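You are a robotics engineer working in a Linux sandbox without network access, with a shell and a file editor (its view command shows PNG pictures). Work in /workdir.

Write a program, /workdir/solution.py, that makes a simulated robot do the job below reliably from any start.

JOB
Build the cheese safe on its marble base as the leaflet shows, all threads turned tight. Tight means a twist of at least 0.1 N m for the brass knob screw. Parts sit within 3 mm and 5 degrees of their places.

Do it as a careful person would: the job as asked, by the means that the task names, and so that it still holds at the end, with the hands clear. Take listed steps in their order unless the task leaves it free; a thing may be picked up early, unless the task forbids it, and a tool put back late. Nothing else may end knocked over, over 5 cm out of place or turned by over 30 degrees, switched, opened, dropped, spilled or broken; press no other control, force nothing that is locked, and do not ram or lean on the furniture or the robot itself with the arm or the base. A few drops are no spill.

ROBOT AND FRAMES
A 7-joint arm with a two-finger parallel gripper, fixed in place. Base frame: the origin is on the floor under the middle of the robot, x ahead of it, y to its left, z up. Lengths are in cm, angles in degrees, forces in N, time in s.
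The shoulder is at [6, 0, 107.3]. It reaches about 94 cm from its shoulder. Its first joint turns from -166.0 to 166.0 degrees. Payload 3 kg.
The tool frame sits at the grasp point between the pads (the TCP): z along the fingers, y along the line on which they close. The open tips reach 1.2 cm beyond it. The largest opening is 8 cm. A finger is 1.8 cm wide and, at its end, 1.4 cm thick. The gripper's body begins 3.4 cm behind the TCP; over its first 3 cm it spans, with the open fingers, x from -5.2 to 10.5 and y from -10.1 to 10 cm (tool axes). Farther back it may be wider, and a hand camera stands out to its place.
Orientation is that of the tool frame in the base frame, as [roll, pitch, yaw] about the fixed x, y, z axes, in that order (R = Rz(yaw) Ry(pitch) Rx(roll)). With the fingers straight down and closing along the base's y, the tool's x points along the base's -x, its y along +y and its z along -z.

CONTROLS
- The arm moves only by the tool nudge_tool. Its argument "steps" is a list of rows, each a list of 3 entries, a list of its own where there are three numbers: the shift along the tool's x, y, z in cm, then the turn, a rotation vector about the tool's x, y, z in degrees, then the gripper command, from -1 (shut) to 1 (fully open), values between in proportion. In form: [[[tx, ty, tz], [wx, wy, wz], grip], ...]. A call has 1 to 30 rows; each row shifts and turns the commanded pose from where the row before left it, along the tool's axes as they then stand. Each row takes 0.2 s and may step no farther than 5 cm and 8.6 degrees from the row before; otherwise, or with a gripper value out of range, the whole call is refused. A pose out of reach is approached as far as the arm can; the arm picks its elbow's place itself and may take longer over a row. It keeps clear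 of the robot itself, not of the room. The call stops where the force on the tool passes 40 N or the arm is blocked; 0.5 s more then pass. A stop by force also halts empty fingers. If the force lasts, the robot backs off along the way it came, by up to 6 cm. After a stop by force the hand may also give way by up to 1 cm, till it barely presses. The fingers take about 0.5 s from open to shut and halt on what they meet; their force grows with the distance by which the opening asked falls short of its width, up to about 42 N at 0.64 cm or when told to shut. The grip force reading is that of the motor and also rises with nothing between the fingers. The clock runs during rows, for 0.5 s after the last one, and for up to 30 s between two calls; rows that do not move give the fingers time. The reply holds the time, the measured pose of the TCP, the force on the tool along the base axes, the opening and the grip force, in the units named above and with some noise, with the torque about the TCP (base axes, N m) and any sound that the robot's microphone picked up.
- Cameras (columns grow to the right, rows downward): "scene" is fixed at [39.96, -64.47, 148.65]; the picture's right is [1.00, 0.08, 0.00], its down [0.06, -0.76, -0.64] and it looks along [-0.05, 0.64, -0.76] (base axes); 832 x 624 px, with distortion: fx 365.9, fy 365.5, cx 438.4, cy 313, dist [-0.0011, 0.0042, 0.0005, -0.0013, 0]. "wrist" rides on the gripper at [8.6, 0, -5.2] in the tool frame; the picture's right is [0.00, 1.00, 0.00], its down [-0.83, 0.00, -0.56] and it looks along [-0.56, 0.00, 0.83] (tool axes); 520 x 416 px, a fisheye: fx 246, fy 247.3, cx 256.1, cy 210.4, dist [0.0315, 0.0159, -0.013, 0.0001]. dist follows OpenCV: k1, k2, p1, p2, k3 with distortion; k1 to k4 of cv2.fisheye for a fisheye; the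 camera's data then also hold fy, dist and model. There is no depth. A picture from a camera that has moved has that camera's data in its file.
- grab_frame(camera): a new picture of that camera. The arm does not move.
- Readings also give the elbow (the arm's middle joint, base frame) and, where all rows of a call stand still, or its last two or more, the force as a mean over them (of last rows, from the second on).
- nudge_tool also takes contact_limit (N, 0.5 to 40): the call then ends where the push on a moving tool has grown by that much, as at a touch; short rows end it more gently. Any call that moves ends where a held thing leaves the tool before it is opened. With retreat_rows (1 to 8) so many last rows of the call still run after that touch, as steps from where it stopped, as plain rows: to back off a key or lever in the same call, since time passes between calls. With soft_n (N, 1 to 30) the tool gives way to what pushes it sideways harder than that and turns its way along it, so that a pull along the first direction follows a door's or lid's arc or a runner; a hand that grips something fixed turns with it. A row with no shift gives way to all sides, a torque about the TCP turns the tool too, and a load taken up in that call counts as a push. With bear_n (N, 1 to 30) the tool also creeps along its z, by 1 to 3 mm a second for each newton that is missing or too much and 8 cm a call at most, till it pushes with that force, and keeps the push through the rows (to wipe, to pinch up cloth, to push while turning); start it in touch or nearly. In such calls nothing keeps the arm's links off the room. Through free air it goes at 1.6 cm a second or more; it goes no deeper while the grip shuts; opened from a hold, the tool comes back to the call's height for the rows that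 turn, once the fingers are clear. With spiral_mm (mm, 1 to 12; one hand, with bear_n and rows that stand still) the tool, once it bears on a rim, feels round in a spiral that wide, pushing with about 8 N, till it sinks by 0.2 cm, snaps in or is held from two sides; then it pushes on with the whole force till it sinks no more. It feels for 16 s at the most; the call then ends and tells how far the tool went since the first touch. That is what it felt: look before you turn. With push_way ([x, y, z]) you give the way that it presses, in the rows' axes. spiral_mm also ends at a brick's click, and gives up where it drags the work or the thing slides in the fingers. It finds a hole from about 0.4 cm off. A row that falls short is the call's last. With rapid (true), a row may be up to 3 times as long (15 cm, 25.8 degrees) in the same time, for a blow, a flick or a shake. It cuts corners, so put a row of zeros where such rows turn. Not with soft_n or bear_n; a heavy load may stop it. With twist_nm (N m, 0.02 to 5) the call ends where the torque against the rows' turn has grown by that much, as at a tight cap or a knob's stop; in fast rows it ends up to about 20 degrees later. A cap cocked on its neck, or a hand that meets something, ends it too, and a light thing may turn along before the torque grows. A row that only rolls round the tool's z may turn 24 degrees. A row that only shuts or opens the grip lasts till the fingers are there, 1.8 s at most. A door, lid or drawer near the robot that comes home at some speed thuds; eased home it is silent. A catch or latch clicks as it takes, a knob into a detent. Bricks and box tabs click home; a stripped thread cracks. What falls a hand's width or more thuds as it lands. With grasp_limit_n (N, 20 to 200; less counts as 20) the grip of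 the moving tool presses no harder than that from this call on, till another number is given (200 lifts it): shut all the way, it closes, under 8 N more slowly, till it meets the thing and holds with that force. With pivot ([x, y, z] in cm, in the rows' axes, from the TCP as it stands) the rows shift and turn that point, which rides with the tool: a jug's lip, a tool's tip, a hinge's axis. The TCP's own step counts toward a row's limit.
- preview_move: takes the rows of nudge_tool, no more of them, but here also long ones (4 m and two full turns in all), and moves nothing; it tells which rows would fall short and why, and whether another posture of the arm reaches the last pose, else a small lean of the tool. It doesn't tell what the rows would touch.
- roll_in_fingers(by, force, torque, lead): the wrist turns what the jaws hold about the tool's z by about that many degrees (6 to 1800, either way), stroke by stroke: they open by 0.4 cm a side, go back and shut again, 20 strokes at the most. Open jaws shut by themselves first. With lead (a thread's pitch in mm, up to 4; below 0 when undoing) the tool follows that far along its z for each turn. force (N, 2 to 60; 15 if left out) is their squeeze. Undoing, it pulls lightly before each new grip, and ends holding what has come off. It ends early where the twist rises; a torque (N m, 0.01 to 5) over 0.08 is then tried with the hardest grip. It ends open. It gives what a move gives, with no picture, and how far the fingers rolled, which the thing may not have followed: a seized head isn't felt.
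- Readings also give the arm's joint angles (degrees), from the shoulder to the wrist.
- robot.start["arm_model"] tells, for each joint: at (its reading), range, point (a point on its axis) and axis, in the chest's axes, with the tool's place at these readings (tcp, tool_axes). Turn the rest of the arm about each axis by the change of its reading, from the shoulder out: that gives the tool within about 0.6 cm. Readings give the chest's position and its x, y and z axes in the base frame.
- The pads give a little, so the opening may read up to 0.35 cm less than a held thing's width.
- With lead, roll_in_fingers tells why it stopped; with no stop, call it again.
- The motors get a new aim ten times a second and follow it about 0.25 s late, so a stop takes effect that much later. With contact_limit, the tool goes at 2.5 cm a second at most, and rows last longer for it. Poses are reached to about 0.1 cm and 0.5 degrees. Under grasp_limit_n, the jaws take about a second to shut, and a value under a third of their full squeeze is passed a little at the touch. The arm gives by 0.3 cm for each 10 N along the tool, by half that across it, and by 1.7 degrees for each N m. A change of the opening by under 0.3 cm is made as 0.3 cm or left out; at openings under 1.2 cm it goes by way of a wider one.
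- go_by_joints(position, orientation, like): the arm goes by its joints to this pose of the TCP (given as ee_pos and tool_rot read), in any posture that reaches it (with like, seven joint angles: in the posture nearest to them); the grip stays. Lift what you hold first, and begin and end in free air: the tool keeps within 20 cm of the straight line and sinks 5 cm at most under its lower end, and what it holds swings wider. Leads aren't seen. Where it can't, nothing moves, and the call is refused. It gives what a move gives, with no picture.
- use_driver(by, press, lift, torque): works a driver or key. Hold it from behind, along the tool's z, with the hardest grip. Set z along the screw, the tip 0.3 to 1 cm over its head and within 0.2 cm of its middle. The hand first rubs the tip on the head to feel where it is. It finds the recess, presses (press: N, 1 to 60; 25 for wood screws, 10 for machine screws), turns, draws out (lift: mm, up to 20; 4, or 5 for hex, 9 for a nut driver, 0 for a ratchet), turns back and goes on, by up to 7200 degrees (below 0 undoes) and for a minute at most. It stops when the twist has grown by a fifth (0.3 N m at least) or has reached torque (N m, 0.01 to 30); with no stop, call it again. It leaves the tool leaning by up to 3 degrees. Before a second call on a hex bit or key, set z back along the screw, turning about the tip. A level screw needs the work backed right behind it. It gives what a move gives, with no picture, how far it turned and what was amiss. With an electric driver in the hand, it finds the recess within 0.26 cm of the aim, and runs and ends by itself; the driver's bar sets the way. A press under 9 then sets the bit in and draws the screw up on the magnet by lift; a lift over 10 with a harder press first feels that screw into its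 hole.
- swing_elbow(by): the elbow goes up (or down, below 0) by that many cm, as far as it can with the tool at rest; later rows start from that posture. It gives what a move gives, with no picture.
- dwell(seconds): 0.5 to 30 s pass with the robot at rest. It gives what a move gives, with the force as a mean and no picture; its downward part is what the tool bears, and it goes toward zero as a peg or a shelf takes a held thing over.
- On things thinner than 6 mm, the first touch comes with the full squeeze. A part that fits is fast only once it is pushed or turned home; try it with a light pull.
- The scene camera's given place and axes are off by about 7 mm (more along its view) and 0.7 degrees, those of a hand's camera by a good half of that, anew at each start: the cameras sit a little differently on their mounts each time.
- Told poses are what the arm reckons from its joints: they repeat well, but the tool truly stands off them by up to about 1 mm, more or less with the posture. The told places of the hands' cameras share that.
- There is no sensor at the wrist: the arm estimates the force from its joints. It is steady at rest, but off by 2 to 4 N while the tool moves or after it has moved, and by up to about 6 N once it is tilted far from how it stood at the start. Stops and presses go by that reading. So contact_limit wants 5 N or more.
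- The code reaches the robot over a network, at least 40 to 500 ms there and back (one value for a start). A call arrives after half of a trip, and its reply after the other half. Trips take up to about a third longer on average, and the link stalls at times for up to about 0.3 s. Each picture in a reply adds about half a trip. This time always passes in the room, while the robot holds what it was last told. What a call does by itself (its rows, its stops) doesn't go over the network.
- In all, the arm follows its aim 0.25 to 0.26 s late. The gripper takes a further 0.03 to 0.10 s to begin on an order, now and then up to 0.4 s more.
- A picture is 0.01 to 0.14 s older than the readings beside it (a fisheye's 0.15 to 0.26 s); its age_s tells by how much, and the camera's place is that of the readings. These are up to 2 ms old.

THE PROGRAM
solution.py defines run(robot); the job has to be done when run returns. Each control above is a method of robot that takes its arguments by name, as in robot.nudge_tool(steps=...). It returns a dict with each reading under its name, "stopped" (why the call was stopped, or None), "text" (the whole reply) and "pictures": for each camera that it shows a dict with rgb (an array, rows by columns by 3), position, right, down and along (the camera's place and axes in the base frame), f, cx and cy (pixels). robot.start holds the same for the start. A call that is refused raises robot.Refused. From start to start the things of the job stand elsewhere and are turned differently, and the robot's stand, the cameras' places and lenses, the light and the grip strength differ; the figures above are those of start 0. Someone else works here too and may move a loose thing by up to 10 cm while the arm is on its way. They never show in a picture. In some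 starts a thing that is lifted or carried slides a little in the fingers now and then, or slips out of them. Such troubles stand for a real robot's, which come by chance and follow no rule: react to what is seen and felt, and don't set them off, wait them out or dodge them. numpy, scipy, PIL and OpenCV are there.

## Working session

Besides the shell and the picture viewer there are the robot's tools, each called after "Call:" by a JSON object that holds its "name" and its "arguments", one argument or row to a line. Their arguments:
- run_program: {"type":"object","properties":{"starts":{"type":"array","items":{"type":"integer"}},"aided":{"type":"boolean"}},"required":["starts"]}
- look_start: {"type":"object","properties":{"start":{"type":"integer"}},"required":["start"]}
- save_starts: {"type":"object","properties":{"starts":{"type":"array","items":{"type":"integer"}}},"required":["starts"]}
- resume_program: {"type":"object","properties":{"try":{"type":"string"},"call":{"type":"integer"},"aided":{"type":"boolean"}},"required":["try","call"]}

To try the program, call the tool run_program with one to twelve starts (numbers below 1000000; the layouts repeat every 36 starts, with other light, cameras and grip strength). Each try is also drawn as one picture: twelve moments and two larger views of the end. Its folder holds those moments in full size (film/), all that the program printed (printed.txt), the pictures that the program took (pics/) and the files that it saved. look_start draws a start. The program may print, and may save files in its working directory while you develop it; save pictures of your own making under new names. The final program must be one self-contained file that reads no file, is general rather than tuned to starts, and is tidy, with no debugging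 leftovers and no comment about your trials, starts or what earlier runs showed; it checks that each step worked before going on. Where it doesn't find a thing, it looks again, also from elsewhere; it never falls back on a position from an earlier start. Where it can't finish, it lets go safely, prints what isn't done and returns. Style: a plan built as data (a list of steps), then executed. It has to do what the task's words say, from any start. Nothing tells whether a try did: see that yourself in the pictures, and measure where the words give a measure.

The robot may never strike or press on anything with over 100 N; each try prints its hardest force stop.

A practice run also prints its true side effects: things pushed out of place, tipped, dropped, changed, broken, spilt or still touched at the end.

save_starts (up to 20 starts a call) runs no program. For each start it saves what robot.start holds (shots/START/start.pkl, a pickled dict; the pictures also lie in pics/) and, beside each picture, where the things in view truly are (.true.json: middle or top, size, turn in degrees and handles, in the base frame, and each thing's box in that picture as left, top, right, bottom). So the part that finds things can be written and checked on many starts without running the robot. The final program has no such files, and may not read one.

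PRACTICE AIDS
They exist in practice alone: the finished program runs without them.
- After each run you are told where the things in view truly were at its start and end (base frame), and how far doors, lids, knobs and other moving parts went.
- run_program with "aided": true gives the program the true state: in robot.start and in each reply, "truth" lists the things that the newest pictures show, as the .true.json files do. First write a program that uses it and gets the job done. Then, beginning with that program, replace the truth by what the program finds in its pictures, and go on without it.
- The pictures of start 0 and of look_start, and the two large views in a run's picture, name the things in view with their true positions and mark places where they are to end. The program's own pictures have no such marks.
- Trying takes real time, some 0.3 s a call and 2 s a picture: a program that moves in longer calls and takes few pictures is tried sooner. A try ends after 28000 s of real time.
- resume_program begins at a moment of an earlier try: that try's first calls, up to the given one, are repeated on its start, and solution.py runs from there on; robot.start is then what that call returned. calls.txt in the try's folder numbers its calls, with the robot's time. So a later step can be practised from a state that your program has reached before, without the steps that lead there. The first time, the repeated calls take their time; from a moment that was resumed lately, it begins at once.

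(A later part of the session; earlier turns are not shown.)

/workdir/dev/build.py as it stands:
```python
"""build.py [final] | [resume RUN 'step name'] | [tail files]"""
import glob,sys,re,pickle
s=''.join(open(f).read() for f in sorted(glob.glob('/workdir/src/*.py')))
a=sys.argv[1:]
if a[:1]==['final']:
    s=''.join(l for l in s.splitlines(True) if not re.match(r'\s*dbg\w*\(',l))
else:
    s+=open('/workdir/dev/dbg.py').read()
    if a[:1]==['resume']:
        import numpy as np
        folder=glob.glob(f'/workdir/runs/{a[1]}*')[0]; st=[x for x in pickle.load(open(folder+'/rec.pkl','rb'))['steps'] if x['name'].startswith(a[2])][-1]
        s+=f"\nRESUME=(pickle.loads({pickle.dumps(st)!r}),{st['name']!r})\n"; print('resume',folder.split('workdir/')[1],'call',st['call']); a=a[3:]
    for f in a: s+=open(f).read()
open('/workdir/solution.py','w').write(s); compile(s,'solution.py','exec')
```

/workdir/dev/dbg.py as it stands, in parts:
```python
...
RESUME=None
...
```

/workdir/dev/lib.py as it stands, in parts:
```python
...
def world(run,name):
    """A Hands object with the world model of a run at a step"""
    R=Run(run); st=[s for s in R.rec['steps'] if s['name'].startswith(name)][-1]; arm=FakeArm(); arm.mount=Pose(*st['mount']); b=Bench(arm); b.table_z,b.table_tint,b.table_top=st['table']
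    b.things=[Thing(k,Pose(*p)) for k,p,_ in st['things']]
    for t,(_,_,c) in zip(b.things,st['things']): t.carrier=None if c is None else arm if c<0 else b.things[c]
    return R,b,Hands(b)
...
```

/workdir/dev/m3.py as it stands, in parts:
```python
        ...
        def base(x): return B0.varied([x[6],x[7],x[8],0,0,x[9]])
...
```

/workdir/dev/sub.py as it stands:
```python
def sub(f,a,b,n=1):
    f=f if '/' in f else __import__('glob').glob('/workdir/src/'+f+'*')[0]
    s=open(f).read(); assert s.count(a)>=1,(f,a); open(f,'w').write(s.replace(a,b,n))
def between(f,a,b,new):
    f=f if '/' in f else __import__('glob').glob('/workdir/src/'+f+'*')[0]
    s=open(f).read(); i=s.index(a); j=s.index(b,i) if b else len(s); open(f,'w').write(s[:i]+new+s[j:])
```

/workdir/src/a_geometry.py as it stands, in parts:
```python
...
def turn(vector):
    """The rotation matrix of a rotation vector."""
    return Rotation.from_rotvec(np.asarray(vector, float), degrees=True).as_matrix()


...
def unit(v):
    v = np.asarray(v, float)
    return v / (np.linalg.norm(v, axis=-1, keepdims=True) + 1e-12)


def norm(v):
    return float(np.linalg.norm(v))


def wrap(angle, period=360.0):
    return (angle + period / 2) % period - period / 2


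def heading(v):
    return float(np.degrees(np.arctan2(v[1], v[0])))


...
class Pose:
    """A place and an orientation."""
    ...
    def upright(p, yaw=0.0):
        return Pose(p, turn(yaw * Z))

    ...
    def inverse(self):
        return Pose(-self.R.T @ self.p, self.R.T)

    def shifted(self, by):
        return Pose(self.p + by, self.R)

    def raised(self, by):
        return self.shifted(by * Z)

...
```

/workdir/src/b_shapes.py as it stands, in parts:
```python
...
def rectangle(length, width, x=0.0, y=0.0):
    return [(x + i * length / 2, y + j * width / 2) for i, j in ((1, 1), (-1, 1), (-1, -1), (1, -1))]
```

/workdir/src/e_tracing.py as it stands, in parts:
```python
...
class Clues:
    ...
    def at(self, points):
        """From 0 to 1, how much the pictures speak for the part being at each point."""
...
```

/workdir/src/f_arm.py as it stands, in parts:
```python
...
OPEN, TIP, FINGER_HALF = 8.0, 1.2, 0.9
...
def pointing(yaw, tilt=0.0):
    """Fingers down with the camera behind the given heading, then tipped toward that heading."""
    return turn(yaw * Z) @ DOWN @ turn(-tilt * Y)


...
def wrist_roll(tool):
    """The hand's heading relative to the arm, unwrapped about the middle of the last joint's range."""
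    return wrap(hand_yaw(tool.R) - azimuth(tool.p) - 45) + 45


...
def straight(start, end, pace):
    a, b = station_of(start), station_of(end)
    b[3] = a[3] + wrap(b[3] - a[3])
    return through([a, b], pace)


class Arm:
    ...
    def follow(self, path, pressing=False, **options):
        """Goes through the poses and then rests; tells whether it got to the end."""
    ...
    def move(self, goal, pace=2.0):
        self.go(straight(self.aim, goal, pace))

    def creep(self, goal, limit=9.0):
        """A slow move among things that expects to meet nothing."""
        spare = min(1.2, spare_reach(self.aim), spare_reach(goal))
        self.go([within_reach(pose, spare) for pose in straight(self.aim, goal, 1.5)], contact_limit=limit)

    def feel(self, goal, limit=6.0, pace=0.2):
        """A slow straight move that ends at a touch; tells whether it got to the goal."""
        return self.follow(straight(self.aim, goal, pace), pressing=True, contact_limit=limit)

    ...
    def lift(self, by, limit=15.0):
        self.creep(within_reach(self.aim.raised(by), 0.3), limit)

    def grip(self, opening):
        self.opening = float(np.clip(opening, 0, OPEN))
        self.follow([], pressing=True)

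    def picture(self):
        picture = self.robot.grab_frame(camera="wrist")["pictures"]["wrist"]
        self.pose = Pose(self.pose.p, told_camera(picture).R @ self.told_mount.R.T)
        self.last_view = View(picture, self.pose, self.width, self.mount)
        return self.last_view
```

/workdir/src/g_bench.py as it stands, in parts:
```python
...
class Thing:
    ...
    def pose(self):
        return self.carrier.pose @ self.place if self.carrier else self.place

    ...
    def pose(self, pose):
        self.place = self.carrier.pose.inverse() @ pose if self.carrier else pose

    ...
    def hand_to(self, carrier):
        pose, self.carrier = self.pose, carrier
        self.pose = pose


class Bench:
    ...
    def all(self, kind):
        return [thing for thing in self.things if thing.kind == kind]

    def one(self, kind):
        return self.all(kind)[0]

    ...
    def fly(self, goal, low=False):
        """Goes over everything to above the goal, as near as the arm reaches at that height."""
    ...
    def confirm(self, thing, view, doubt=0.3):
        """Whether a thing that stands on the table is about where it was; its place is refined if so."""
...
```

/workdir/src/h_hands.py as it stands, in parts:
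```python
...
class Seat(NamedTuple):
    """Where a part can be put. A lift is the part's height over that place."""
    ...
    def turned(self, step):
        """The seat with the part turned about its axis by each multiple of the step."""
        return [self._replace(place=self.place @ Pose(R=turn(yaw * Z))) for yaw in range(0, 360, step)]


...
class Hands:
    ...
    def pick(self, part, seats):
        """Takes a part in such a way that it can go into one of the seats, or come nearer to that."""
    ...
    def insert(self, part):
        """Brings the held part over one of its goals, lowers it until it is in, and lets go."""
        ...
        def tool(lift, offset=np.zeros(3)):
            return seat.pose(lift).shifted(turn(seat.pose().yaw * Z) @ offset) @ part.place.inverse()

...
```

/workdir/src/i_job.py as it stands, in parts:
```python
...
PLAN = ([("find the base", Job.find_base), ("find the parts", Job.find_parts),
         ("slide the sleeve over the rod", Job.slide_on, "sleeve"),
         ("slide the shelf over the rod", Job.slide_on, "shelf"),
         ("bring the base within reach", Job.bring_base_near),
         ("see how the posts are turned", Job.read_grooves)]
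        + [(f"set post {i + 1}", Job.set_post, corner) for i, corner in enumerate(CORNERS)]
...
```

Call:
{"name": "resume_program", "arguments": {
  "try": "028_start2",
  "call": 215,
  "aided": true
}}

```text
start 2: the program ran to its end; ended at 578 s after 36 calls; force stops 0; side effects: none; picture: runs/032_start2/film.png
truly, at the start (base frame, cm): marble base middle [46.0, 51.3, 82.1], turned -137.0 degrees; beech spacer sleeve middle [32.7, 32.9, 76.1], turned -39.0 degrees; round cheese shelf middle [20.6, 58.2, 75.1], turned -69.0 degrees; grooved post middle [5.0, 67.6, 80.8], turned -37.0 degrees; grooved post middle [9.8, 64.0, 80.8], turned -37.0 degrees; grooved post middle [13.4, 68.8, 80.8], turned -37.0 degrees; grooved post middle [8.7, 72.4, 80.8], turned -37.0 degrees; gauze panel middle [56.3, 32.6, 79.7], turned -43.0 degrees; gauze panel middle [59.0, 35.5, 79.7], turned -43.0 degrees; gauze panel middle [61.8, 38.4, 79.7], turned -43.0 degrees; gauze panel middle [64.5, 41.3, 79.7], turned -43.0 degrees; green safe roof middle [34.2, 72.3, 75.4], turned -46.0 degrees; white china knob middle [68.9, 49.1, 75.0], turned -135.0 degrees; panel holder middle [60.4, 37.0, 75.3], turned -43.0 degrees; cross screwdriver middle [74.9, 27.1, 84.8], turned -152.0 degrees; screwdriver holder middle [72.6, 25.6, 76.2], turned -58.0 degrees
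truly, at the end (base frame, cm): marble base middle [46.0, 51.3, 82.1], turned -137.0 degrees; round cheese shelf middle [46.0, 51.4, 81.5], turned -91.0 degrees; grooved post middle [36.1, 51.6, 80.8], turned -47.0 degrees; grooved post middle [46.3, 61.2, 80.8], turned -136.0 degrees; grooved post middle [45.7, 41.4, 80.8], turned 43.0 degrees; grooved post middle [55.9, 51.0, 80.8], turned 133.0 degrees; gauze panel middle [69.4, 6.7, 74.3], turned 7.0 degrees; gauze panel middle [59.0, 35.5, 79.7], turned -43.0 degrees; gauze panel middle [61.8, 38.4, 79.7], turned -43.0 degrees; gauze panel middle [64.5, 41.3, 79.7], turned -43.0 degrees; green safe roof middle [34.2, 72.3, 75.4], turned -46.0 degrees; white china knob middle [68.9, 49.1, 75.0], turned -135.0 degrees; brass knob screw middle [70.1, 24.0, 78.0], turned -58.0 degrees; screwdriver holder middle [72.6, 25.6, 76.2], turned -58.0 degrees; cross screwdriver middle [74.9, 27.1, 84.8], turned -152.0 degrees; panel holder middle [60.4, 37.0, 75.3], turned -43.0 degrees
[69.65  6.69 74.04] 13.358992465816689
[69.36  6.7  74.27] 90.56971794968581 [([69.4, 6.7, 74.3], 7.0, 90), ([59.0, 35.5, 79.7], -43.0, 0), ([61.8, 38.4, 79.7], -43.0, 0), ([64.5, 41.3, 79.7], -43.0, 0)]
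The cheese safe is built.
```

```bash
cd /workdir; tail -3 runs/032_start2/calls.txt | cut -c1-200; grep STEP runs/032_start2/trace.txt; ls runs/032_start2 runs/032_start2/film | head -30; python3 - <<'E'
import sys; sys.path.insert(0,'dev')
from lib import *
R,b,h=world('032_start2','end'); print(b.table_top)
E
```

```text
249 571.6 s grab_frame
250 577.6 s nudge_tool
251 577.7 s grab_frame
STEP slide in panel 1 call 217 cpu 1
STEP end call 251 cpu 10
runs/032_start2:
calls.txt
film
film.png
pics
printed.txt
rec.pkl
solution.py
trace.txt

runs/032_start2/film:
00_484s.png
01_484s.png
02_512s.png
03_512s.png
04_512s.png
05_542s.png
06_542s.png
07_572s.png
08_572s.png
09_572s.png
10_578s.png
11_578s.png
[[ 74.75  -9.  ]
 [ 77.    -7.  ]
 [104.75  18.5 ]
 [104.75  61.5 ]
 [ 57.   104.75]
 [-16.   104.75]
 [-20.    99.25]
 [-20.    79.  ]
 [-14.75  71.5 ]
 [-13.5   70.  ]
 [ -8.    64.5 ]
 [ 69.5   -6.  ]
 [ 73.    -9.  ]]
```

View /workdir/start0/pics/000_scene.png

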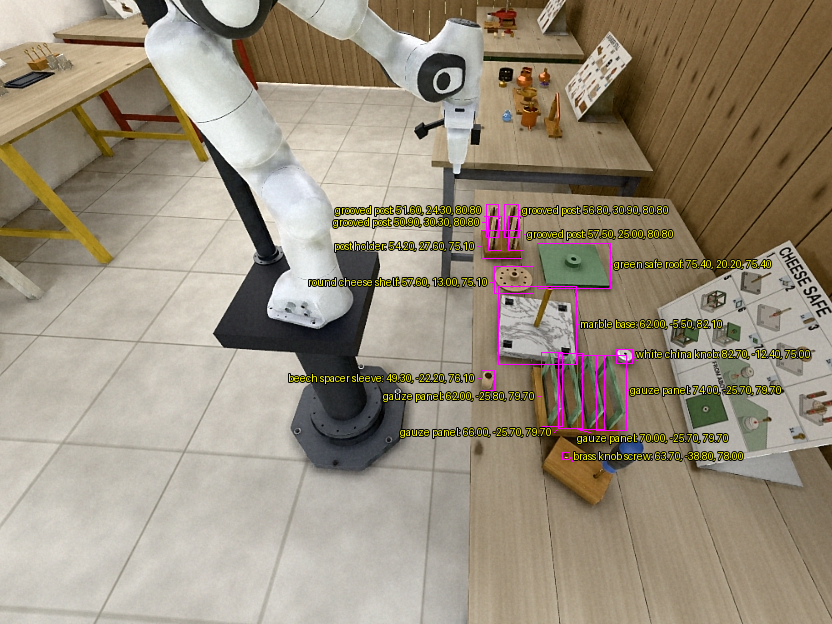

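```bash
cd /workdir; cat > dev/e5lib.py <<'E'
def tp(job,show=''):
    job.arm.picture(); t=min([t for t in _LAST[0]['truth'] if t['name']=='gauze panel'],key=lambda t:norm(np.array(t['centre'])-job.arm.pose.p))
    if show: print(show,t['centre'],t['yaw'],t['tilt'],'w',job.arm.width)
    return np.array(t['centre']),t['yaw']
def force(job): return np.round(job.robot.dwell(seconds=.6)['wrist_force'],1)
E
cat > dev/e5.py <<'E'
def experiment(job):
    arm,b,h=job.arm,job.bench,job.hands; z=b.table_z
    c,yaw=tp(job,'start'); F=Pose.upright([*c[:2],z],yaw)
    # drag by pressing
    arm.grip(0); R=pointing(yaw); arm.creep(Pose(F.p+4*Z,R)); f0=force(job); arm.feel(Pose(F.p+1.0*Z,R),8,.1); print('press',force(job)-f0,arm.pose.p[2]-z)
    for d in (1,-1):
        arm.follow(straight(arm.aim,arm.aim.shifted(2*d*F.R[:,1]),.3),pressing=True); print('drag',force(job)-f0); tp(job,'dragged')
    arm.move(arm.aim.raised(3)); c,yaw=tp(job,'after'); F=Pose.upright([*c[:2],z],yaw)
    # corner pinch
    arm.grip(6); corner=F([-6.45,4.95,0]); out=unit(F.R@[-1,1,0]); R=pointing(heading(-out)); at=Pose(corner-1.2*out+(TIP+.08)*Z,R)
    arm.creep(at.raised(2)); arm.creep(at); arm.grip(0); tp(job,'pinched'); 
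    try: arm.lift(3)
    except Trouble as e: print(e)
    tp(job,'lifted'); arm.grip(8); arm.lift(3); c,yaw=tp(job,'after'); F=Pose.upright([*c[:2],z],yaw)
    # one finger, no wall
    u=-F.R[:,1]; piv=F.p-4.95*u; R=turn(-6*np.cross(Z,u))@pointing(yaw); 
    if (R@[0,1,0])@u<0: s=-1
    else: s=1
    if (R@[0,s*4,TIP])[2]>(R@[0,-s*4,TIP])[2]: R=turn(6*np.cross(Z,u))@pointing(yaw)
    tip=lambda p:Pose(p-R@[0,s*4,TIP],R)
    arm.creep(tip(piv+10.3*u+2*Z)); arm.creep(tip(piv+10.3*u+.22*Z))
    arm.follow([tip(piv+(10.3-.1*i)*u+.22*Z) for i in range(7)]+[tip(piv+(9.7-.3*i)*u+(.22+.1*i)*Z) for i in range(8)],pressing=True); tp(job,'one finger')
    arm.move(arm.aim.shifted(u)); arm.lift(3); c,yaw=tp(job,'after'); F=Pose.upright([*c[:2],z],yaw)
    # far finger presses
    u=F.R[:,1]; piv=F.p-4.95*u; s=1 if pointing(yaw)[:,1]@u>0 else -1; ax=np.cross(u,Z)
    R=turn(-3*ax)@pointing(yaw); print('tips',(R@[0,s*4,TIP])[2],(R@[0,-s*4,TIP])[2])
    tip=lambda p:Pose(p-R@[0,s*4,TIP],R)
    arm.creep(tip(piv+10.05*u+1.5*Z)); f0=force(job); arm.feel(tip(piv+10.05*u-.4*Z),7,.1); print('press',force(job)-f0,arm.pose([0,s*4,TIP])[2]-z)
    arm.grip(7.2); tp(job,'squeezed'); print(force(job)-f0); a=arm.aim
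    for t0,t1 in((0,10),(10,20),(20,30)):
        arm.follow([Pose(piv,turn(t*ax))@Pose(-piv)@a for t in np.linspace(t0,t1,10)],pressing=True); tp(job,f'turned {t1}'); print(force(job)-f0)
    arm.grip(8); arm.move(arm.aim.raised(4))
PLAN[:]=[(RESUME[1],experiment),('end2',lambda j:None)]
E
python3 dev/build.py resume 032_start2 'end' dev/e5lib.py dev/e5.py
```

```text
resume runs/032_start2 call 251
```

Call:
{"name": "resume_program", "arguments": {
  "try": "032_start2",
  "call": 251,
  "aided": true
}}

```text
start 2: the program ran to its end; ended at 669 s after 51 calls; force stops 0; side effects: none; picture: runs/033_start2/film.png
truly, at the start (base frame, cm): marble base middle [46.0, 51.3, 82.1], turned -137.0 degrees; beech spacer sleeve middle [32.7, 32.9, 76.1], turned -39.0 degrees; round cheese shelf middle [20.6, 58.2, 75.1], turned -69.0 degrees; grooved post middle [5.0, 67.6, 80.8], turned -37.0 degrees; grooved post middle [9.8, 64.0, 80.8], turned -37.0 degrees; grooved post middle [13.4, 68.8, 80.8], turned -37.0 degrees; grooved post middle [8.7, 72.4, 80.8], turned -37.0 degrees; gauze panel middle [56.3, 32.6, 79.7], turned -43.0 degrees; gauze panel middle [59.0, 35.5, 79.7], turned -43.0 degrees; gauze panel middle [61.8, 38.4, 79.7], turned -43.0 degrees; gauze panel middle [64.5, 41.3, 79.7], turned -43.0 degrees; green safe roof middle [34.2, 72.3, 75.4], turned -46.0 degrees; white china knob middle [68.9, 49.1, 75.0], turned -135.0 degrees; panel holder middle [60.4, 37.0, 75.3], turned -43.0 degrees; cross screwdriver middle [74.9, 27.1, 84.8], turned -152.0 degrees; screwdriver holder middle [72.6, 25.6, 76.2], turned -58.0 degrees
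truly, at the end (base frame, cm): marble base middle [46.0, 51.3, 82.1], turned -137.0 degrees; beech spacer sleeve middle [46.0, 51.3, 78.3], turned -26.0 degrees; round cheese shelf middle [46.0, 51.4, 81.5], turned -91.0 degrees; grooved post middle [36.1, 51.6, 80.8], turned -47.0 degrees; grooved post middle [46.3, 61.2, 80.8], turned -136.0 degrees; grooved post middle [45.7, 41.4, 80.8], turned 43.0 degrees; grooved post middle [55.9, 51.0, 80.8], turned 133.0 degrees; gauze panel middle [71.0, 6.2, 74.3], turned 8.0 degrees; gauze panel middle [59.0, 35.5, 79.7], turned -43.0 degrees; gauze panel middle [61.8, 38.4, 79.7], turned -43.0 degrees; gauze panel middle [64.5, 41.3, 79.7], turned -43.0 degrees; green safe roof middle [34.2, 72.3, 75.4], turned -46.0 degrees; white china knob middle [68.9, 49.1, 75.0], turned -135.0 degrees; brass knob screw middle [70.1, 24.0, 78.0], turned -58.0 degrees; screwdriver holder middle [72.6, 25.6, 76.2], turned -58.0 degrees; cross screwdriver middle [74.9, 27.1, 84.8], turned -152.0 degrees
start [69.4, 6.7, 74.3] 7.0 90 w 8.0
press [-0.8 -0.9  0.8] 1.8144191192829027
drag [-0.3 -0.2  1.9]
dragged [69.3, 6.8, 74.3] 7.0 90 w 0.0
drag [0.7 0.6 0. ]
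dragged [69.2, 6.5, 74.3] 7.0 90 w 0.0
after [69.2, 6.5, 74.3] 7.0 90 w 0.0
pinched [71.1, 5.4, 74.3] 8.0 90 w 0.0
lifted [71.1, 5.4, 74.3] 8.0 90 w 0.0
after [71.1, 5.4, 74.3] 8.0 90 w 8.0
one finger [70.9, 6.6, 74.3] 8.0 90 w 8.0
after [70.9, 6.6, 74.3] 8.0 90 w 8.0
tips -1.4076992666772636 -0.9890116167337132
press [0.2 0.7 0.2] 0.14300418229187528
squeezed [71.0, 6.2, 74.3] 8.0 90 w 7.19
[-0.2  0.2 -0.1]
turned 10 [71.0, 6.2, 74.3] 8.0 90 w 7.19
[ 0.5  0.4 -1.3]
turned 20 [71.0, 6.2, 74.3] 8.0 90 w 7.19
[-0.7 -0.6 -3.6]
turned 30 [71.0, 6.2, 74.3] 8.0 90 w 7.19
[-0.4 -2.9 -3.9]
The cheese safe is built.
```

```bash
cd /workdir
cat > dev/e5.py <<'E'
def experiment(job):
    arm,b,h=job.arm,job.bench,job.hands; z=b.table_z
    c,yaw=tp(job,'start'); F=Pose.upright([*c[:2],z],yaw)
    arm.grip(0); R=pointing(yaw); arm.creep(Pose(F.p+4*Z,R)); f0=force(job); arm.feel(Pose(F.p+1.0*Z,R),8,.1); arm.follow([arm.aim.raised(-.15),arm.aim.raised(-.3)],pressing=True); print('press',force(job)-f0,arm.pose.p[2]-z)
    for d in (1,-1):
        arm.follow(straight(arm.aim,arm.aim.shifted(2*d*F.R[:,1]),.3),pressing=True); print('drag',force(job)-f0); tp(job,'dragged')
    arm.follow(straight(arm.aim,Pose(arm.aim.p,turn(15*Z)@arm.aim.R),.5),pressing=True); tp(job,'spun')
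    arm.follow(straight(arm.aim,Pose(arm.aim.p,turn(-15*Z)@arm.aim.R),.5),pressing=True); tp(job,'spun')
    arm.move(arm.aim.raised(3)); c,yaw=tp(job,'after'); F=Pose.upright([*c[:2],z],yaw); arm.grip(8)
    u=F.R[:,1]; piv=F.p-4.95*u; s=1 if pointing(yaw)[:,1]@u>0 else -1; ax=np.cross(u,Z)
    R=turn(-3*ax)@pointing(yaw)
    tip=lambda p:Pose(p-R@[0,s*4,TIP],R)
    arm.creep(tip(piv+10.0*u+1.5*Z)); f0=force(job); arm.feel(tip(piv+10.0*u-.4*Z),7,.1); arm.follow([arm.aim.raised(-.1),arm.aim.raised(-.2)],pressing=True); print('press',force(job)-f0,arm.pose([0,s*4,TIP])[2]-z)
    arm.grip(7.2); tp(job,'squeezed'); print(force(job)-f0); a=arm.aim
    for t0,t1 in((0,6),(6,15),(15,25),(25,35)):
        arm.follow([Pose(piv,turn(t*ax))@Pose(-piv)@a for t in np.linspace(t0,t1,10)],pressing=True); tp(job,f'turned {t1}'); print(force(job)-f0)
    arm.grip(8); arm.move(arm.aim.raised(4))
PLAN[:]=[(RESUME[1],experiment),('end2',lambda j:None)]
E
python3 dev/build.py resume 032_start2 'end' dev/e5lib.py dev/e5.py
```

```text
resume runs/032_start2 call 251
```

Call:
{"name": "resume_program", "arguments": {
  "try": "032_start2",
  "call": 251,
  "aided": true
}}

```text
start 2: the program ran to its end; ended at 648 s after 44 calls; force stops 0; side effects: none; picture: runs/034_start2/film.png
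truly, at the start (base frame, cm): marble base middle [46.0, 51.3, 82.1], turned -137.0 degrees; beech spacer sleeve middle [32.7, 32.9, 76.1], turned -39.0 degrees; round cheese shelf middle [20.6, 58.2, 75.1], turned -69.0 degrees; grooved post middle [5.0, 67.6, 80.8], turned -37.0 degrees; grooved post middle [9.8, 64.0, 80.8], turned -37.0 degrees; grooved post middle [13.4, 68.8, 80.8], turned -37.0 degrees; grooved post middle [8.7, 72.4, 80.8], turned -37.0 degrees; gauze panel middle [56.3, 32.6, 79.7], turned -43.0 degrees; gauze panel middle [59.0, 35.5, 79.7], turned -43.0 degrees; gauze panel middle [61.8, 38.4, 79.7], turned -43.0 degrees; gauze panel middle [64.5, 41.3, 79.7], turned -43.0 degrees; green safe roof middle [34.2, 72.3, 75.4], turned -46.0 degrees; white china knob middle [68.9, 49.1, 75.0], turned -135.0 degrees; panel holder middle [60.4, 37.0, 75.3], turned -43.0 degrees; cross screwdriver middle [74.9, 27.1, 84.8], turned -152.0 degrees; screwdriver holder middle [72.6, 25.6, 76.2], turned -58.0 degrees
truly, at the end (base frame, cm): marble base middle [46.0, 51.3, 82.1], turned -137.0 degrees; beech spacer sleeve middle [46.0, 51.3, 78.3], turned -26.0 degrees; round cheese shelf middle [46.0, 51.4, 81.5], turned -91.0 degrees; grooved post middle [36.1, 51.6, 80.8], turned -47.0 degrees; grooved post middle [46.3, 61.2, 80.8], turned -136.0 degrees; grooved post middle [45.7, 41.4, 80.8], turned 43.0 degrees; grooved post middle [55.9, 51.0, 80.8], turned 133.0 degrees; gauze panel middle [69.7, 6.3, 74.3], turned 9.0 degrees; gauze panel middle [59.0, 35.5, 79.7], turned -43.0 degrees; gauze panel middle [61.8, 38.4, 79.7], turned -43.0 degrees; gauze panel middle [64.5, 41.3, 79.7], turned -43.0 degrees; green safe roof middle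 [34.2, 72.3, 75.4], turned -46.0 degrees; white china knob middle [68.9, 49.1, 75.0], turned -135.0 degrees; brass knob screw middle [70.1, 24.0, 78.0], turned -58.0 degrees; screwdriver holder middle [72.6, 25.6, 76.2], turned -58.0 degrees; cross screwdriver middle [74.9, 27.1, 84.8], turned -152.0 degrees
start [69.4, 6.7, 74.3] 7.0 90 w 8.0
press [-2.9 -0.1  6.6] 1.8144191192829027
drag [-1.7 -2.7  7.5]
dragged [69.4, 7.7, 74.3] 9.0 90 w 0.0
drag [0.1 4.5 7.3]
dragged [69.6, 6.8, 74.3] 9.0 90 w 0.0
spun [69.6, 6.8, 74.3] 9.0 90 w 0.0
spun [69.6, 6.8, 74.3] 9.0 90 w 0.0
after [69.6, 6.8, 74.3] 9.0 90 w 0.0
press [-0.2 -0.4  4.3] 0.1498598629523542
squeezed [69.7, 6.5, 74.3] 9.0 90 w 7.19
[ 1.6 -0.6  3.8]
turned 6 [69.7, 6.3, 74.3] 9.0 90 w 7.19
[ 0.5 -0.4  1.8]
turned 15 [69.7, 6.4, 74.3] 9.0 90 w 7.19
[ 0.1 -0.5 -2. ]
turned 25 [69.7, 6.4, 74.3] 9.0 90 w 7.19
[-0.6 -1.2 -1.7]
turned 35 [69.7, 6.4, 74.3] 9.0 90 w 7.19
[-0.5 -1.8 -3.9]
The cheese safe is built.
```

```bash
cd /workdir
cat > dev/e5.py <<'E'
def experiment(job):
    arm,b,h=job.arm,job.bench,job.hands; z=b.table_z
    c,yaw=tp(job,'start'); F=Pose.upright([*c[:2],z],yaw+90); u=F.R[:,0]; R=pointing(yaw+90); arm.grip(0)
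    poke=lambda p:Pose(p-R@[-.9,0,TIP],R)
    blk=b.one('block'); P=F.inverse()(blk.pose([(x,y,0) for x,y in rectangle(6,11)])); P=P[P[:,0].argmin()]; print('corner',P)
    arm.creep(poke(F([-5.6,0,2]))); arm.creep(poke(F([-5.6,0,.15]))); gap=P[0]-4.95
    arm.feel(poke(F([-4.95+gap-.5,0,.15])),12,.4); arm.move(arm.aim.shifted(-.6*u),.5); c,yaw=tp(job,'pushed')
    F=Pose.upright([*c[:2],z],yaw+90); u=F.R[:,0]; R=pointing(yaw+90); P=F.inverse()(blk.pose([(x,y,0) for x,y in rectangle(6,11)])); P=P[P[:,0].argmin()]; print('corner',P)
    W=Pose(F(P*(1,1,0)),F.R); L=9.9
    arm.move(poke(W([-L-P[0]+4.95-.5,0,.15])),.5); arm.feel(poke(W([-L+.3,0,.15])),12,.2); print(force(job)); tp(job,'at wall')
    def at(t):
        s,k=np.sin(np.radians(t)),np.cos(np.radians(t)); return poke(W([-L*k-.45*s+.3+.3*min(t/30,1),0,L*s+.15*k-.2*s]))
    for t0,t1 in((0,12),(12,45),(45,80),(80,95)):
        arm.follow([at(t) for t in np.arange(t0,t1+.1,1.5)],pressing=True); tp(job,f'turned {t1}'); print(force(job))
    arm.move(arm.aim.raised(3),.5); tp(job,'left'); job.robot.dwell(seconds=10); tp(job,'later')
PLAN[:]=[(RESUME[1],experiment),('end2',lambda j:None)]
E
python3 dev/build.py resume 032_start2 'end' dev/e5lib.py dev/e5.py
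```

```text
resume runs/032_start2 call 251
```

Call:
{"name": "resume_program", "arguments": {
  "try": "032_start2",
  "call": 251,
  "aided": true
}}

```text
start 2: the program ran to its end; ended at 638 s after 29 calls; force stops 0; side effects: none; picture: runs/035_start2/film.png
truly, at the start (base frame, cm): marble base middle [46.0, 51.3, 82.1], turned -137.0 degrees; beech spacer sleeve middle [32.7, 32.9, 76.1], turned -39.0 degrees; round cheese shelf middle [20.6, 58.2, 75.1], turned -69.0 degrees; grooved post middle [5.0, 67.6, 80.8], turned -37.0 degrees; grooved post middle [9.8, 64.0, 80.8], turned -37.0 degrees; grooved post middle [13.4, 68.8, 80.8], turned -37.0 degrees; grooved post middle [8.7, 72.4, 80.8], turned -37.0 degrees; gauze panel middle [56.3, 32.6, 79.7], turned -43.0 degrees; gauze panel middle [59.0, 35.5, 79.7], turned -43.0 degrees; gauze panel middle [61.8, 38.4, 79.7], turned -43.0 degrees; gauze panel middle [64.5, 41.3, 79.7], turned -43.0 degrees; green safe roof middle [34.2, 72.3, 75.4], turned -46.0 degrees; white china knob middle [68.9, 49.1, 75.0], turned -135.0 degrees; panel holder middle [60.4, 37.0, 75.3], turned -43.0 degrees; cross screwdriver middle [74.9, 27.1, 84.8], turned -152.0 degrees; screwdriver holder middle [72.6, 25.6, 76.2], turned -58.0 degrees
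truly, at the end (base frame, cm): marble base middle [46.0, 51.3, 82.1], turned -137.0 degrees; beech spacer sleeve middle [46.0, 51.3, 78.3], turned -26.0 degrees; round cheese shelf middle [46.0, 51.4, 81.5], turned -91.0 degrees; grooved post middle [36.1, 51.6, 80.8], turned -47.0 degrees; grooved post middle [46.3, 61.2, 80.8], turned -136.0 degrees; grooved post middle [45.7, 41.4, 80.8], turned 43.0 degrees; grooved post middle [55.9, 51.0, 80.8], turned 133.0 degrees; gauze panel middle [68.4, 15.2, 74.3], turned 8.0 degrees; gauze panel middle [59.0, 35.5, 79.7], turned -43.0 degrees; gauze panel middle [61.8, 38.4, 79.7], turned -43.0 degrees; gauze panel middle [64.5, 41.3, 79.7], turned -43.0 degrees; green safe roof middle [34.2, 72.3, 75.4], turned -46.0 degrees; white china knob middle [68.9, 49.1, 75.0], turned -135.0 degrees; brass knob screw middle [70.1, 24.3, 78.0], turned -59.0 degrees; cross screwdriver middle [75.1, 27.1, 84.8], turned -164.0 degrees; screwdriver holder middle [72.6, 25.8, 76.2], turned -59.0 degrees
start [69.4, 6.7, 74.3] 7.0 90 w 8.0
corner [13.37 -1.72  0.  ]
pushed [68.6, 14.5, 74.3] 7.0 90 w 0.0
corner [ 5.54 -1.56  0.  ]
[-0.5  0.4  0. ]
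at wall [68.4, 15.3, 74.3] 8.0 90 w 0.0
turned 12 [68.4, 15.2, 74.3] 8.0 90 w 0.0
[-1.   1.1 -0.3]
turned 45 [68.4, 15.2, 74.3] 8.0 90 w 0.0
[ 0.9 -0.6 -0.3]
turned 80 [68.4, 15.2, 74.3] 8.0 90 w 0.0
[ 0.   0.8 -0.3]
turned 95 [68.4, 15.2, 74.3] 8.0 90 w 0.0
[-0.1  0.1  0. ]
left [68.4, 15.2, 74.3] 8.0 90 w 0.0
later [68.4, 15.2, 74.3] 8.0 90 w 0.0
The cheese safe is built.
```

```bash
cd /workdir; python3 - <<'E'
import sys; sys.path.insert(0,'dev')
from sub import *
between('/workdir/dev/e5.py',"    arm.move(poke(W([-L-P[0]","    arm.move(arm.aim.raised(3),.5)",'''    arm.move(poke(W([-L-P[0]+4.95-.5,0,.15])),.5); arm.feel(poke(W([-L-.1,0,.15])),12,.2); tp(job,'at wall')
    def at(t):
        s,k=np.sin(np.radians(t)),np.cos(np.radians(t)); return poke(W([-L*k-.45*s+np.interp(t,(0,6,20,60),(.3,.8,1.4,2.3)),0,L*s+.15*k-np.interp(t,(55,80),(0,.2))]))
    arm.follow([poke(W([-L+.1,0,.15]))]+[at(t) for t in (0,1,2,3.5,5,7,9,12,15,18,22,26,30,35,40,45,50,55,60,65,70)],pressing=True); tp(job,'turned 70'); print(force(job))
    arm.follow([at(t) for t in range(72,96,2)],pressing=True); tp(job,'turned 94'); print(force(job))
''')
E
python3 dev/build.py resume 032_start2 'end' dev/e5lib.py dev/e5.py
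```

```text
resume runs/032_start2 call 251
```

Call:
{"name": "resume_program", "arguments": {
  "try": "032_start2",
  "call": 251,
  "aided": true
}}

```text
start 2: the program ran to its end; ended at 625 s after 22 calls; force stops 0; side effects: none; picture: runs/036_start2/film.png
truly, at the start (base frame, cm): marble base middle [46.0, 51.3, 82.1], turned -137.0 degrees; beech spacer sleeve middle [32.7, 32.9, 76.1], turned -39.0 degrees; round cheese shelf middle [20.6, 58.2, 75.1], turned -69.0 degrees; grooved post middle [5.0, 67.6, 80.8], turned -37.0 degrees; grooved post middle [9.8, 64.0, 80.8], turned -37.0 degrees; grooved post middle [13.4, 68.8, 80.8], turned -37.0 degrees; grooved post middle [8.7, 72.4, 80.8], turned -37.0 degrees; gauze panel middle [56.3, 32.6, 79.7], turned -43.0 degrees; gauze panel middle [59.0, 35.5, 79.7], turned -43.0 degrees; gauze panel middle [61.8, 38.4, 79.7], turned -43.0 degrees; gauze panel middle [64.5, 41.3, 79.7], turned -43.0 degrees; green safe roof middle [34.2, 72.3, 75.4], turned -46.0 degrees; white china knob middle [68.9, 49.1, 75.0], turned -135.0 degrees; panel holder middle [60.4, 37.0, 75.3], turned -43.0 degrees; cross screwdriver middle [74.9, 27.1, 84.8], turned -152.0 degrees; screwdriver holder middle [72.6, 25.6, 76.2], turned -58.0 degrees
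truly, at the end (base frame, cm): marble base middle [46.0, 51.3, 82.1], turned -137.0 degrees; beech spacer sleeve middle [46.0, 51.3, 78.3], turned -26.0 degrees; round cheese shelf middle [46.0, 51.4, 81.5], turned -91.0 degrees; grooved post middle [36.1, 51.6, 80.8], turned -47.0 degrees; grooved post middle [46.3, 61.2, 80.8], turned -136.0 degrees; grooved post middle [45.7, 41.4, 80.8], turned 43.0 degrees; grooved post middle [55.9, 51.0, 80.8], turned 133.0 degrees; gauze panel middle [68.0, 16.1, 74.3], turned 10.0 degrees; gauze panel middle [59.0, 35.5, 79.7], turned -43.0 degrees; gauze panel middle [61.8, 38.4, 79.7], turned -43.0 degrees; gauze panel middle [64.5, 41.3, 79.7], turned -43.0 degrees; green safe roof middle [34.2, 72.3, 75.4], turned -46.0 degrees; white china knob middle [68.9, 49.1, 75.0], turned -135.0 degrees; brass knob screw middle [70.0, 25.2, 78.0], turned -64.0 degrees; cross screwdriver middle [75.2, 27.6, 84.8], turned -170.0 degrees; screwdriver holder middle [72.6, 26.5, 76.2], turned -64.0 degrees
start [69.4, 6.7, 74.3] 7.0 90 w 8.0
corner [13.37 -1.72  0.  ]
pushed [68.4, 14.5, 74.3] 7.0 90 w 0.0
corner [ 5.51 -1.76  0.  ]
at wall [68.4, 14.8, 74.3] 8.0 90 w 0.0
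turned 70 [68.0, 16.1, 74.3] 10.0 90 w 0.0
[-0.6  1.4  0. ]
turned 94 [68.0, 16.1, 74.3] 10.0 90 w 0.0
[ 0.  -0.1 -1.8]
left [68.0, 16.1, 74.3] 10.0 90 w 0.0
later [68.0, 16.1, 74.3] 10.0 90 w 0.0
The cheese safe is built.
```

```bash
cd /workdir; cat > dev/e5.py <<'E'
L=9.9
def flip(job,W,pad,drift,name):
    arm=job.arm; u=W.R[:,0]
    if pad:
        R=min((pointing(W.yaw+f) for f in(90,-90)),key=lambda R:abs(wrist_roll(Pose(W.p,R))-45)); s=-np.sign(R[:,1]@u); R=turn(-5*np.cross(Z,u))@R; c=R@[0,4*s,TIP]; arm.grip(8); e=.22
    else: R=pointing(W.yaw); c=R@[-.9,0,TIP]; arm.grip(0); e=.12
    poke=lambda p:Pose(p-c,R)
    job.bench.fly(poke(W([-L-1.5,0,2]))); arm.creep(poke(W([-L-1.5,0,2]))); arm.creep(poke(W([-L-1.5,0,e]))); arm.feel(poke(W([-L-.1,0,e])),12,.2); tp(job,name+' at wall'); print(arm.pose.p+c-W.p)
    def at(t):
        s,k=np.sin(np.radians(t)),np.cos(np.radians(t)); return poke(W([-L*k-.45*s+drift*np.interp(t,(0,6,20,60),(.3,.8,1.4,2.3)),0,L*s+e*k-np.interp(t,(55,80),(0,.2))]))
    arm.follow([poke(W([-L+.1,0,e]))]+[at(t) for t in (0,1,2,3.5,5,7,9,12,15,18)],pressing=True); c0,_=tp(job,'turned 18'); print(force(job))
    if c0[2]>75:
        arm.follow([at(t) for t in (22,26,30,35,40,45,50,55,60,65,70)],pressing=True); tp(job,'turned 70'); print(force(job))
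    arm.move(arm.aim.shifted(-2*u+1*Z),1); arm.lift(3)
def experiment(job):
    arm,b,h=job.arm,job.bench,job.hands; z=b.table_z
    c,yaw=tp(job,'start'); F=Pose.upright([*c[:2],z],yaw+90); u=F.R[:,0]; R=pointing(yaw+90); arm.grip(0)
    poke=lambda p:Pose(p-R@[-.9,0,TIP],R)
    blk=b.one('block'); P=F.inverse()(blk.pose([(x,y,0) for x,y in rectangle(6,11)])); P=P[P[:,0].argmin()]
    arm.creep(poke(F([-5.6,0,2]))); arm.creep(poke(F([-5.6,0,.15]))); gap=P[0]-4.95
    arm.feel(poke(F([-4.95+gap-.5,0,.15])),12,.4); arm.move(arm.aim.shifted(-.6*u),.5); c,yaw=tp(job,'pushed'); arm.lift(3)
    F=Pose.upright([*c[:2],z],yaw+90); P=F.inverse()(blk.pose([(x,y,0) for x,y in rectangle(6,11)])); P=P[P[:,0].argmin()]
    flip(job,Pose(F(P*(1,1,0)),F.R),True,1,'pad, block')
    # lay another panel by the base
    p=[t for t in b.all('panel') if t.carrier][0]; b.fly(arm.aim); h.pick(p,Seat(p.carrier,p.place,1.8).turned(180)); base=b.one('base')
    W=min((base.pose@Pose.upright((0,0,0),a)@Pose((-9.2,0,0)) for a in range(0,360,90)),key=lambda W:abs(wrap(W.yaw-135))); W=min((base.pose@Pose.upright((0,0,0),a)@Pose((-9.2,0,0)) for a in range(0,360,90)),key=lambda W:abs(wrap(W.yaw-45)))
    for f in (90,-90):
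        goal=Pose(W([-1,0,0]),turn(-12*W.R[:,1])@turn((W.yaw+f)*Z)); tool=goal@p.place.inverse()
        if -100<wrist_roll(tool)<190: break
    b.fly(tool); arm.creep(tool.raised(.3)); arm.grip(8); p.hand_to(None); p.lost=True; arm.lift(8); b.fly(arm.aim); c,yaw=tp(job,'laid'); print(W.inverse()(c),W.yaw)
    W=W@Pose((0,W.inverse()(c)[1],0))
    flip(job,W,False,.35,'side, base'); tp(job,'now')
PLAN[:]=[(RESUME[1],experiment),('end2',lambda j:None)]
E
python3 dev/build.py resume 032_start2 'end' dev/e5lib.py dev/e5.py
```

```text
resume runs/032_start2 call 251
```

Call:
{"name": "resume_program", "arguments": {
  "try": "032_start2",
  "call": 251,
  "aided": true
}}

```text
start 2: the program ran to its end; ended at 711 s after 51 calls; force stops 0; side effects: none; picture: runs/037_start2/film.png
truly, at the start (base frame, cm): marble base middle [46.0, 51.3, 82.1], turned -137.0 degrees; beech spacer sleeve middle [32.7, 32.9, 76.1], turned -39.0 degrees; round cheese shelf middle [20.6, 58.2, 75.1], turned -69.0 degrees; grooved post middle [5.0, 67.6, 80.8], turned -37.0 degrees; grooved post middle [9.8, 64.0, 80.8], turned -37.0 degrees; grooved post middle [13.4, 68.8, 80.8], turned -37.0 degrees; grooved post middle [8.7, 72.4, 80.8], turned -37.0 degrees; gauze panel middle [56.3, 32.6, 79.7], turned -43.0 degrees; gauze panel middle [59.0, 35.5, 79.7], turned -43.0 degrees; gauze panel middle [61.8, 38.4, 79.7], turned -43.0 degrees; gauze panel middle [64.5, 41.3, 79.7], turned -43.0 degrees; green safe roof middle [34.2, 72.3, 75.4], turned -46.0 degrees; white china knob middle [68.9, 49.1, 75.0], turned -135.0 degrees; panel holder middle [60.4, 37.0, 75.3], turned -43.0 degrees; cross screwdriver middle [74.9, 27.1, 84.8], turned -152.0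 degrees; screwdriver holder middle [72.6, 25.6, 76.2], turned -58.0 degrees
truly, at the end (base frame, cm): marble base middle [46.0, 51.3, 82.1], turned -137.0 degrees; beech spacer sleeve middle [46.0, 51.3, 78.3], turned -26.0 degrees; round cheese shelf middle [46.0, 51.4, 81.5], turned -91.0 degrees; grooved post middle [36.1, 51.6, 80.8], turned -47.0 degrees; grooved post middle [46.3, 61.2, 80.8], turned -136.0 degrees; grooved post middle [45.7, 41.4, 80.8], turned 43.0 degrees; grooved post middle [55.9, 51.0, 80.8], turned 133.0 degrees; gauze panel middle [68.4, 15.5, 74.3], turned 8.0 degrees; gauze panel middle [59.0, 35.5, 79.7], turned -43.0 degrees; gauze panel middle [61.8, 38.4, 79.7], turned -43.0 degrees; gauze panel middle [35.7, 41.7, 74.3], turned 133.0 degrees; green safe roof middle [34.2, 72.3, 75.4], turned -46.0 degrees; white china knob middle [68.9, 49.1, 75.0], turned -135.0 degrees; brass knob screw middle [70.0, 25.1, 78.0], turned -63.0 degrees; panel holder middle [60.4, 37.0, 75.3], turned -43.0 degrees; post holder middle [9.2, 68.2, 75.1], turned -37.0 degrees
start [69.4, 6.7, 74.3] 7.0 90 w 8.0
pushed [68.6, 14.5, 74.3] 7.0 90 w 0.0
pad, block at wall [68.5, 14.9, 74.3] 8.0 90 w 7.97
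[ 1.26 -9.97  0.33]
turned 18 [68.4, 15.5, 74.3] 8.0 90 w 7.97
[-0.7  0.4 -1.1]
laid [35.1, 41.0, 74.3] 133.0 90 w 8.0
[-5.81 -0.07  0.26] 43.288977220770285
side, base at wall [35.6, 41.6, 74.3] 133.0 90 w 0.0
[-7.26 -6.82  0.17]
turned 18 [35.7, 41.7, 74.3] 133.0 90 w 0.0
[ 0.1 -0.2 -1.5]
now [35.7, 41.7, 74.3] 133.0 90 w 0.0
The cheese safe is built.
```

```bash
cd /workdir
cat > dev/e5.py <<'E'
L=9.9
def flip(job,W,pad,name):
    arm=job.arm; u=W.R[:,0]
    if pad:
        R=min((pointing(W.yaw+f) for f in(90,-90)),key=lambda R:abs(wrist_roll(Pose(W.p,R))-45)); s=-np.sign(R[:,1]@u); R=turn(-5*np.cross(Z,u))@R; c=R@[0,4*s,TIP]; arm.grip(8); e=.16
    else: R=pointing(W.yaw); c=R@[-.9,0,TIP]; arm.grip(0); e=.06
    poke=lambda p:Pose(p-c,R)
    job.bench.fly(poke(W([-L-1.5,0,2]))); arm.creep(poke(W([-L-1.5,0,2]))); arm.creep(poke(W([-L-1.5,0,e]))); print('reached',arm.feel(poke(W([-L+.5,0,e])),6,.1)); tp(job,name+' at wall'); x=W.inverse()(arm.pose.p+c); print(x,force(job))
    def at(t):
        s,k=np.sin(np.radians(t)),np.cos(np.radians(t)); return poke(W([x[0]+L-L*k-.45*s+np.interp(t,(0,6,20,60),(.3,.5,.7,1.0)),0,L*s+e*k-np.interp(t,(55,80),(0,.2))]))
    arm.follow([at(t) for t in (0,0,0,1,2,3.5,5,7,9,12,15,18)],pressing=True); c0,_=tp(job,'turned 18'); print(force(job))
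    if c0[2]>75:
        arm.follow([at(t) for t in (22,26,30,35,40,45,50,55,60,65,70)],pressing=True); tp(job,'turned 70'); print(force(job))
        arm.follow([at(t) for t in range(72,96,2)],pressing=True); tp(job,'turned 94'); print(force(job))
        arm.move(arm.aim.raised(2),.5); tp(job,'left'); return True
    arm.move(arm.aim.shifted(-2*u+1*Z),1); arm.lift(3)
def experiment(job):
    arm,b,h=job.arm,job.bench,job.hands; z=b.table_z; base=b.one('base')
    for pad in (False,True):
        b.confirm(base,arm.picture()); c,yaw=tp(job,'start')
        W=min((base.pose@Pose.upright((0,0,0),a)@Pose((-9.2,0,0)) for a in range(0,360,90)),key=lambda W:abs(wrap(W.yaw-45)))
        W=W@Pose((0,W.inverse()(c)[1],0))
        if flip(job,W,pad,f'pad {pad}'): break
PLAN[:]=[(RESUME[1],experiment),('end3',lambda j:None)]
E
python3 dev/build.py resume 037_start2 'end2' dev/e5lib.py dev/e5.py; tail -1 runs/037_start2/calls.txt
```

```text
resume runs/037_start2 call 302
302 710.8 s grab_frame
```

Call:
{"name": "resume_program", "arguments": {
  "try": "037_start2",
  "call": 302,
  "aided": true
}}

```text
start 2: the program ran to its end; ended at 786 s after 36 calls; force stops 1, the hardest at 40 N; side effects: cs base is still touched; picture: runs/038_start2/film.png
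truly, at the start (base frame, cm): marble base middle [46.0, 51.3, 82.1], turned -137.0 degrees; beech spacer sleeve middle [32.7, 32.9, 76.1], turned -39.0 degrees; round cheese shelf middle [20.6, 58.2, 75.1], turned -69.0 degrees; grooved post middle [5.0, 67.6, 80.8], turned -37.0 degrees; grooved post middle [9.8, 64.0, 80.8], turned -37.0 degrees; grooved post middle [13.4, 68.8, 80.8], turned -37.0 degrees; grooved post middle [8.7, 72.4, 80.8], turned -37.0 degrees; gauze panel middle [56.3, 32.6, 79.7], turned -43.0 degrees; gauze panel middle [59.0, 35.5, 79.7], turned -43.0 degrees; gauze panel middle [61.8, 38.4, 79.7], turned -43.0 degrees; gauze panel middle [64.5, 41.3, 79.7], turned -43.0 degrees; green safe roof middle [34.2, 72.3, 75.4], turned -46.0 degrees; white china knob middle [68.9, 49.1, 75.0], turned -135.0 degrees; panel holder middle [60.4, 37.0, 75.3], turned -43.0 degrees; cross screwdriver middle [74.9, 27.1, 84.8], turned -152.0 degrees; screwdriver holder middle [72.6, 25.6, 76.2], turned -58.0 degrees
truly, at the end (base frame, cm): marble base middle [48.4, 53.6, 84.7], turned -137.0 degrees; round cheese shelf middle [48.3, 53.5, 84.1], turned -89.0 degrees; grooved post middle [38.8, 54.2, 85.8], turned -47.0 degrees; grooved post middle [48.4, 63.2, 81.1], turned -137.0 degrees; grooved post middle [48.4, 43.9, 85.8], turned 43.0 degrees; grooved post middle [58.0, 53.0, 81.1], turned 133.0 degrees; gauze panel middle [59.0, 35.5, 79.7], turned -43.0 degrees; gauze panel middle [61.8, 38.4, 79.7], turned -43.0 degrees; gauze panel middle [35.5, 41.4, 74.3], turned 134.0 degrees; green safe roof middle [34.2, 72.3, 75.4], turned -46.0 degrees; white china knob middle [68.9, 49.1, 75.0], turned -135.0 degrees; panel holder middle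 [60.4, 37.0, 75.3], turned -43.0 degrees; leaflet middle [75.0, 68.6, 87.3], turned -44.0 degrees; screwdriver holder middle [72.6, 26.4, 76.2], turned -63.0 degrees; post holder middle [9.2, 68.2, 75.1], turned -37.0 degrees
start [35.7, 41.7, 74.3] 133.0 90 w 0.0
reached False
pad False at wall [35.7, 41.7, 74.3] 133.0 90 w 0.0
[-9.87  0.03  0.09] [0.5 0.1 0.3]
turned 18 [35.7, 41.6, 74.3] 133.0 90 w 0.0
[ 0.   0.1 -1.3]
start [35.7, 41.6, 74.3] 133.0 90 w 0.0
reached False
pad True at wall [35.7, 41.7, 74.3] 133.0 90 w 8.0
[-9.88  0.04  0.14] [-1.4 -0.6 -1. ]
turned 18 [35.9, 41.8, 75.8] 133.0 71 w 8.0
[-10.2  -9.    3.5]
turned 70 [35.4, 41.4, 74.4] 134.0 88 w 7.97
[-0.5  1.7 -0.2]
turned 94 [35.5, 41.4, 74.3] 134.0 90 w 7.97
[ -9.9 -10.4  13.3]
left [35.5, 41.4, 74.3] 134.0 90 w 7.97
The cheese safe is built.
```

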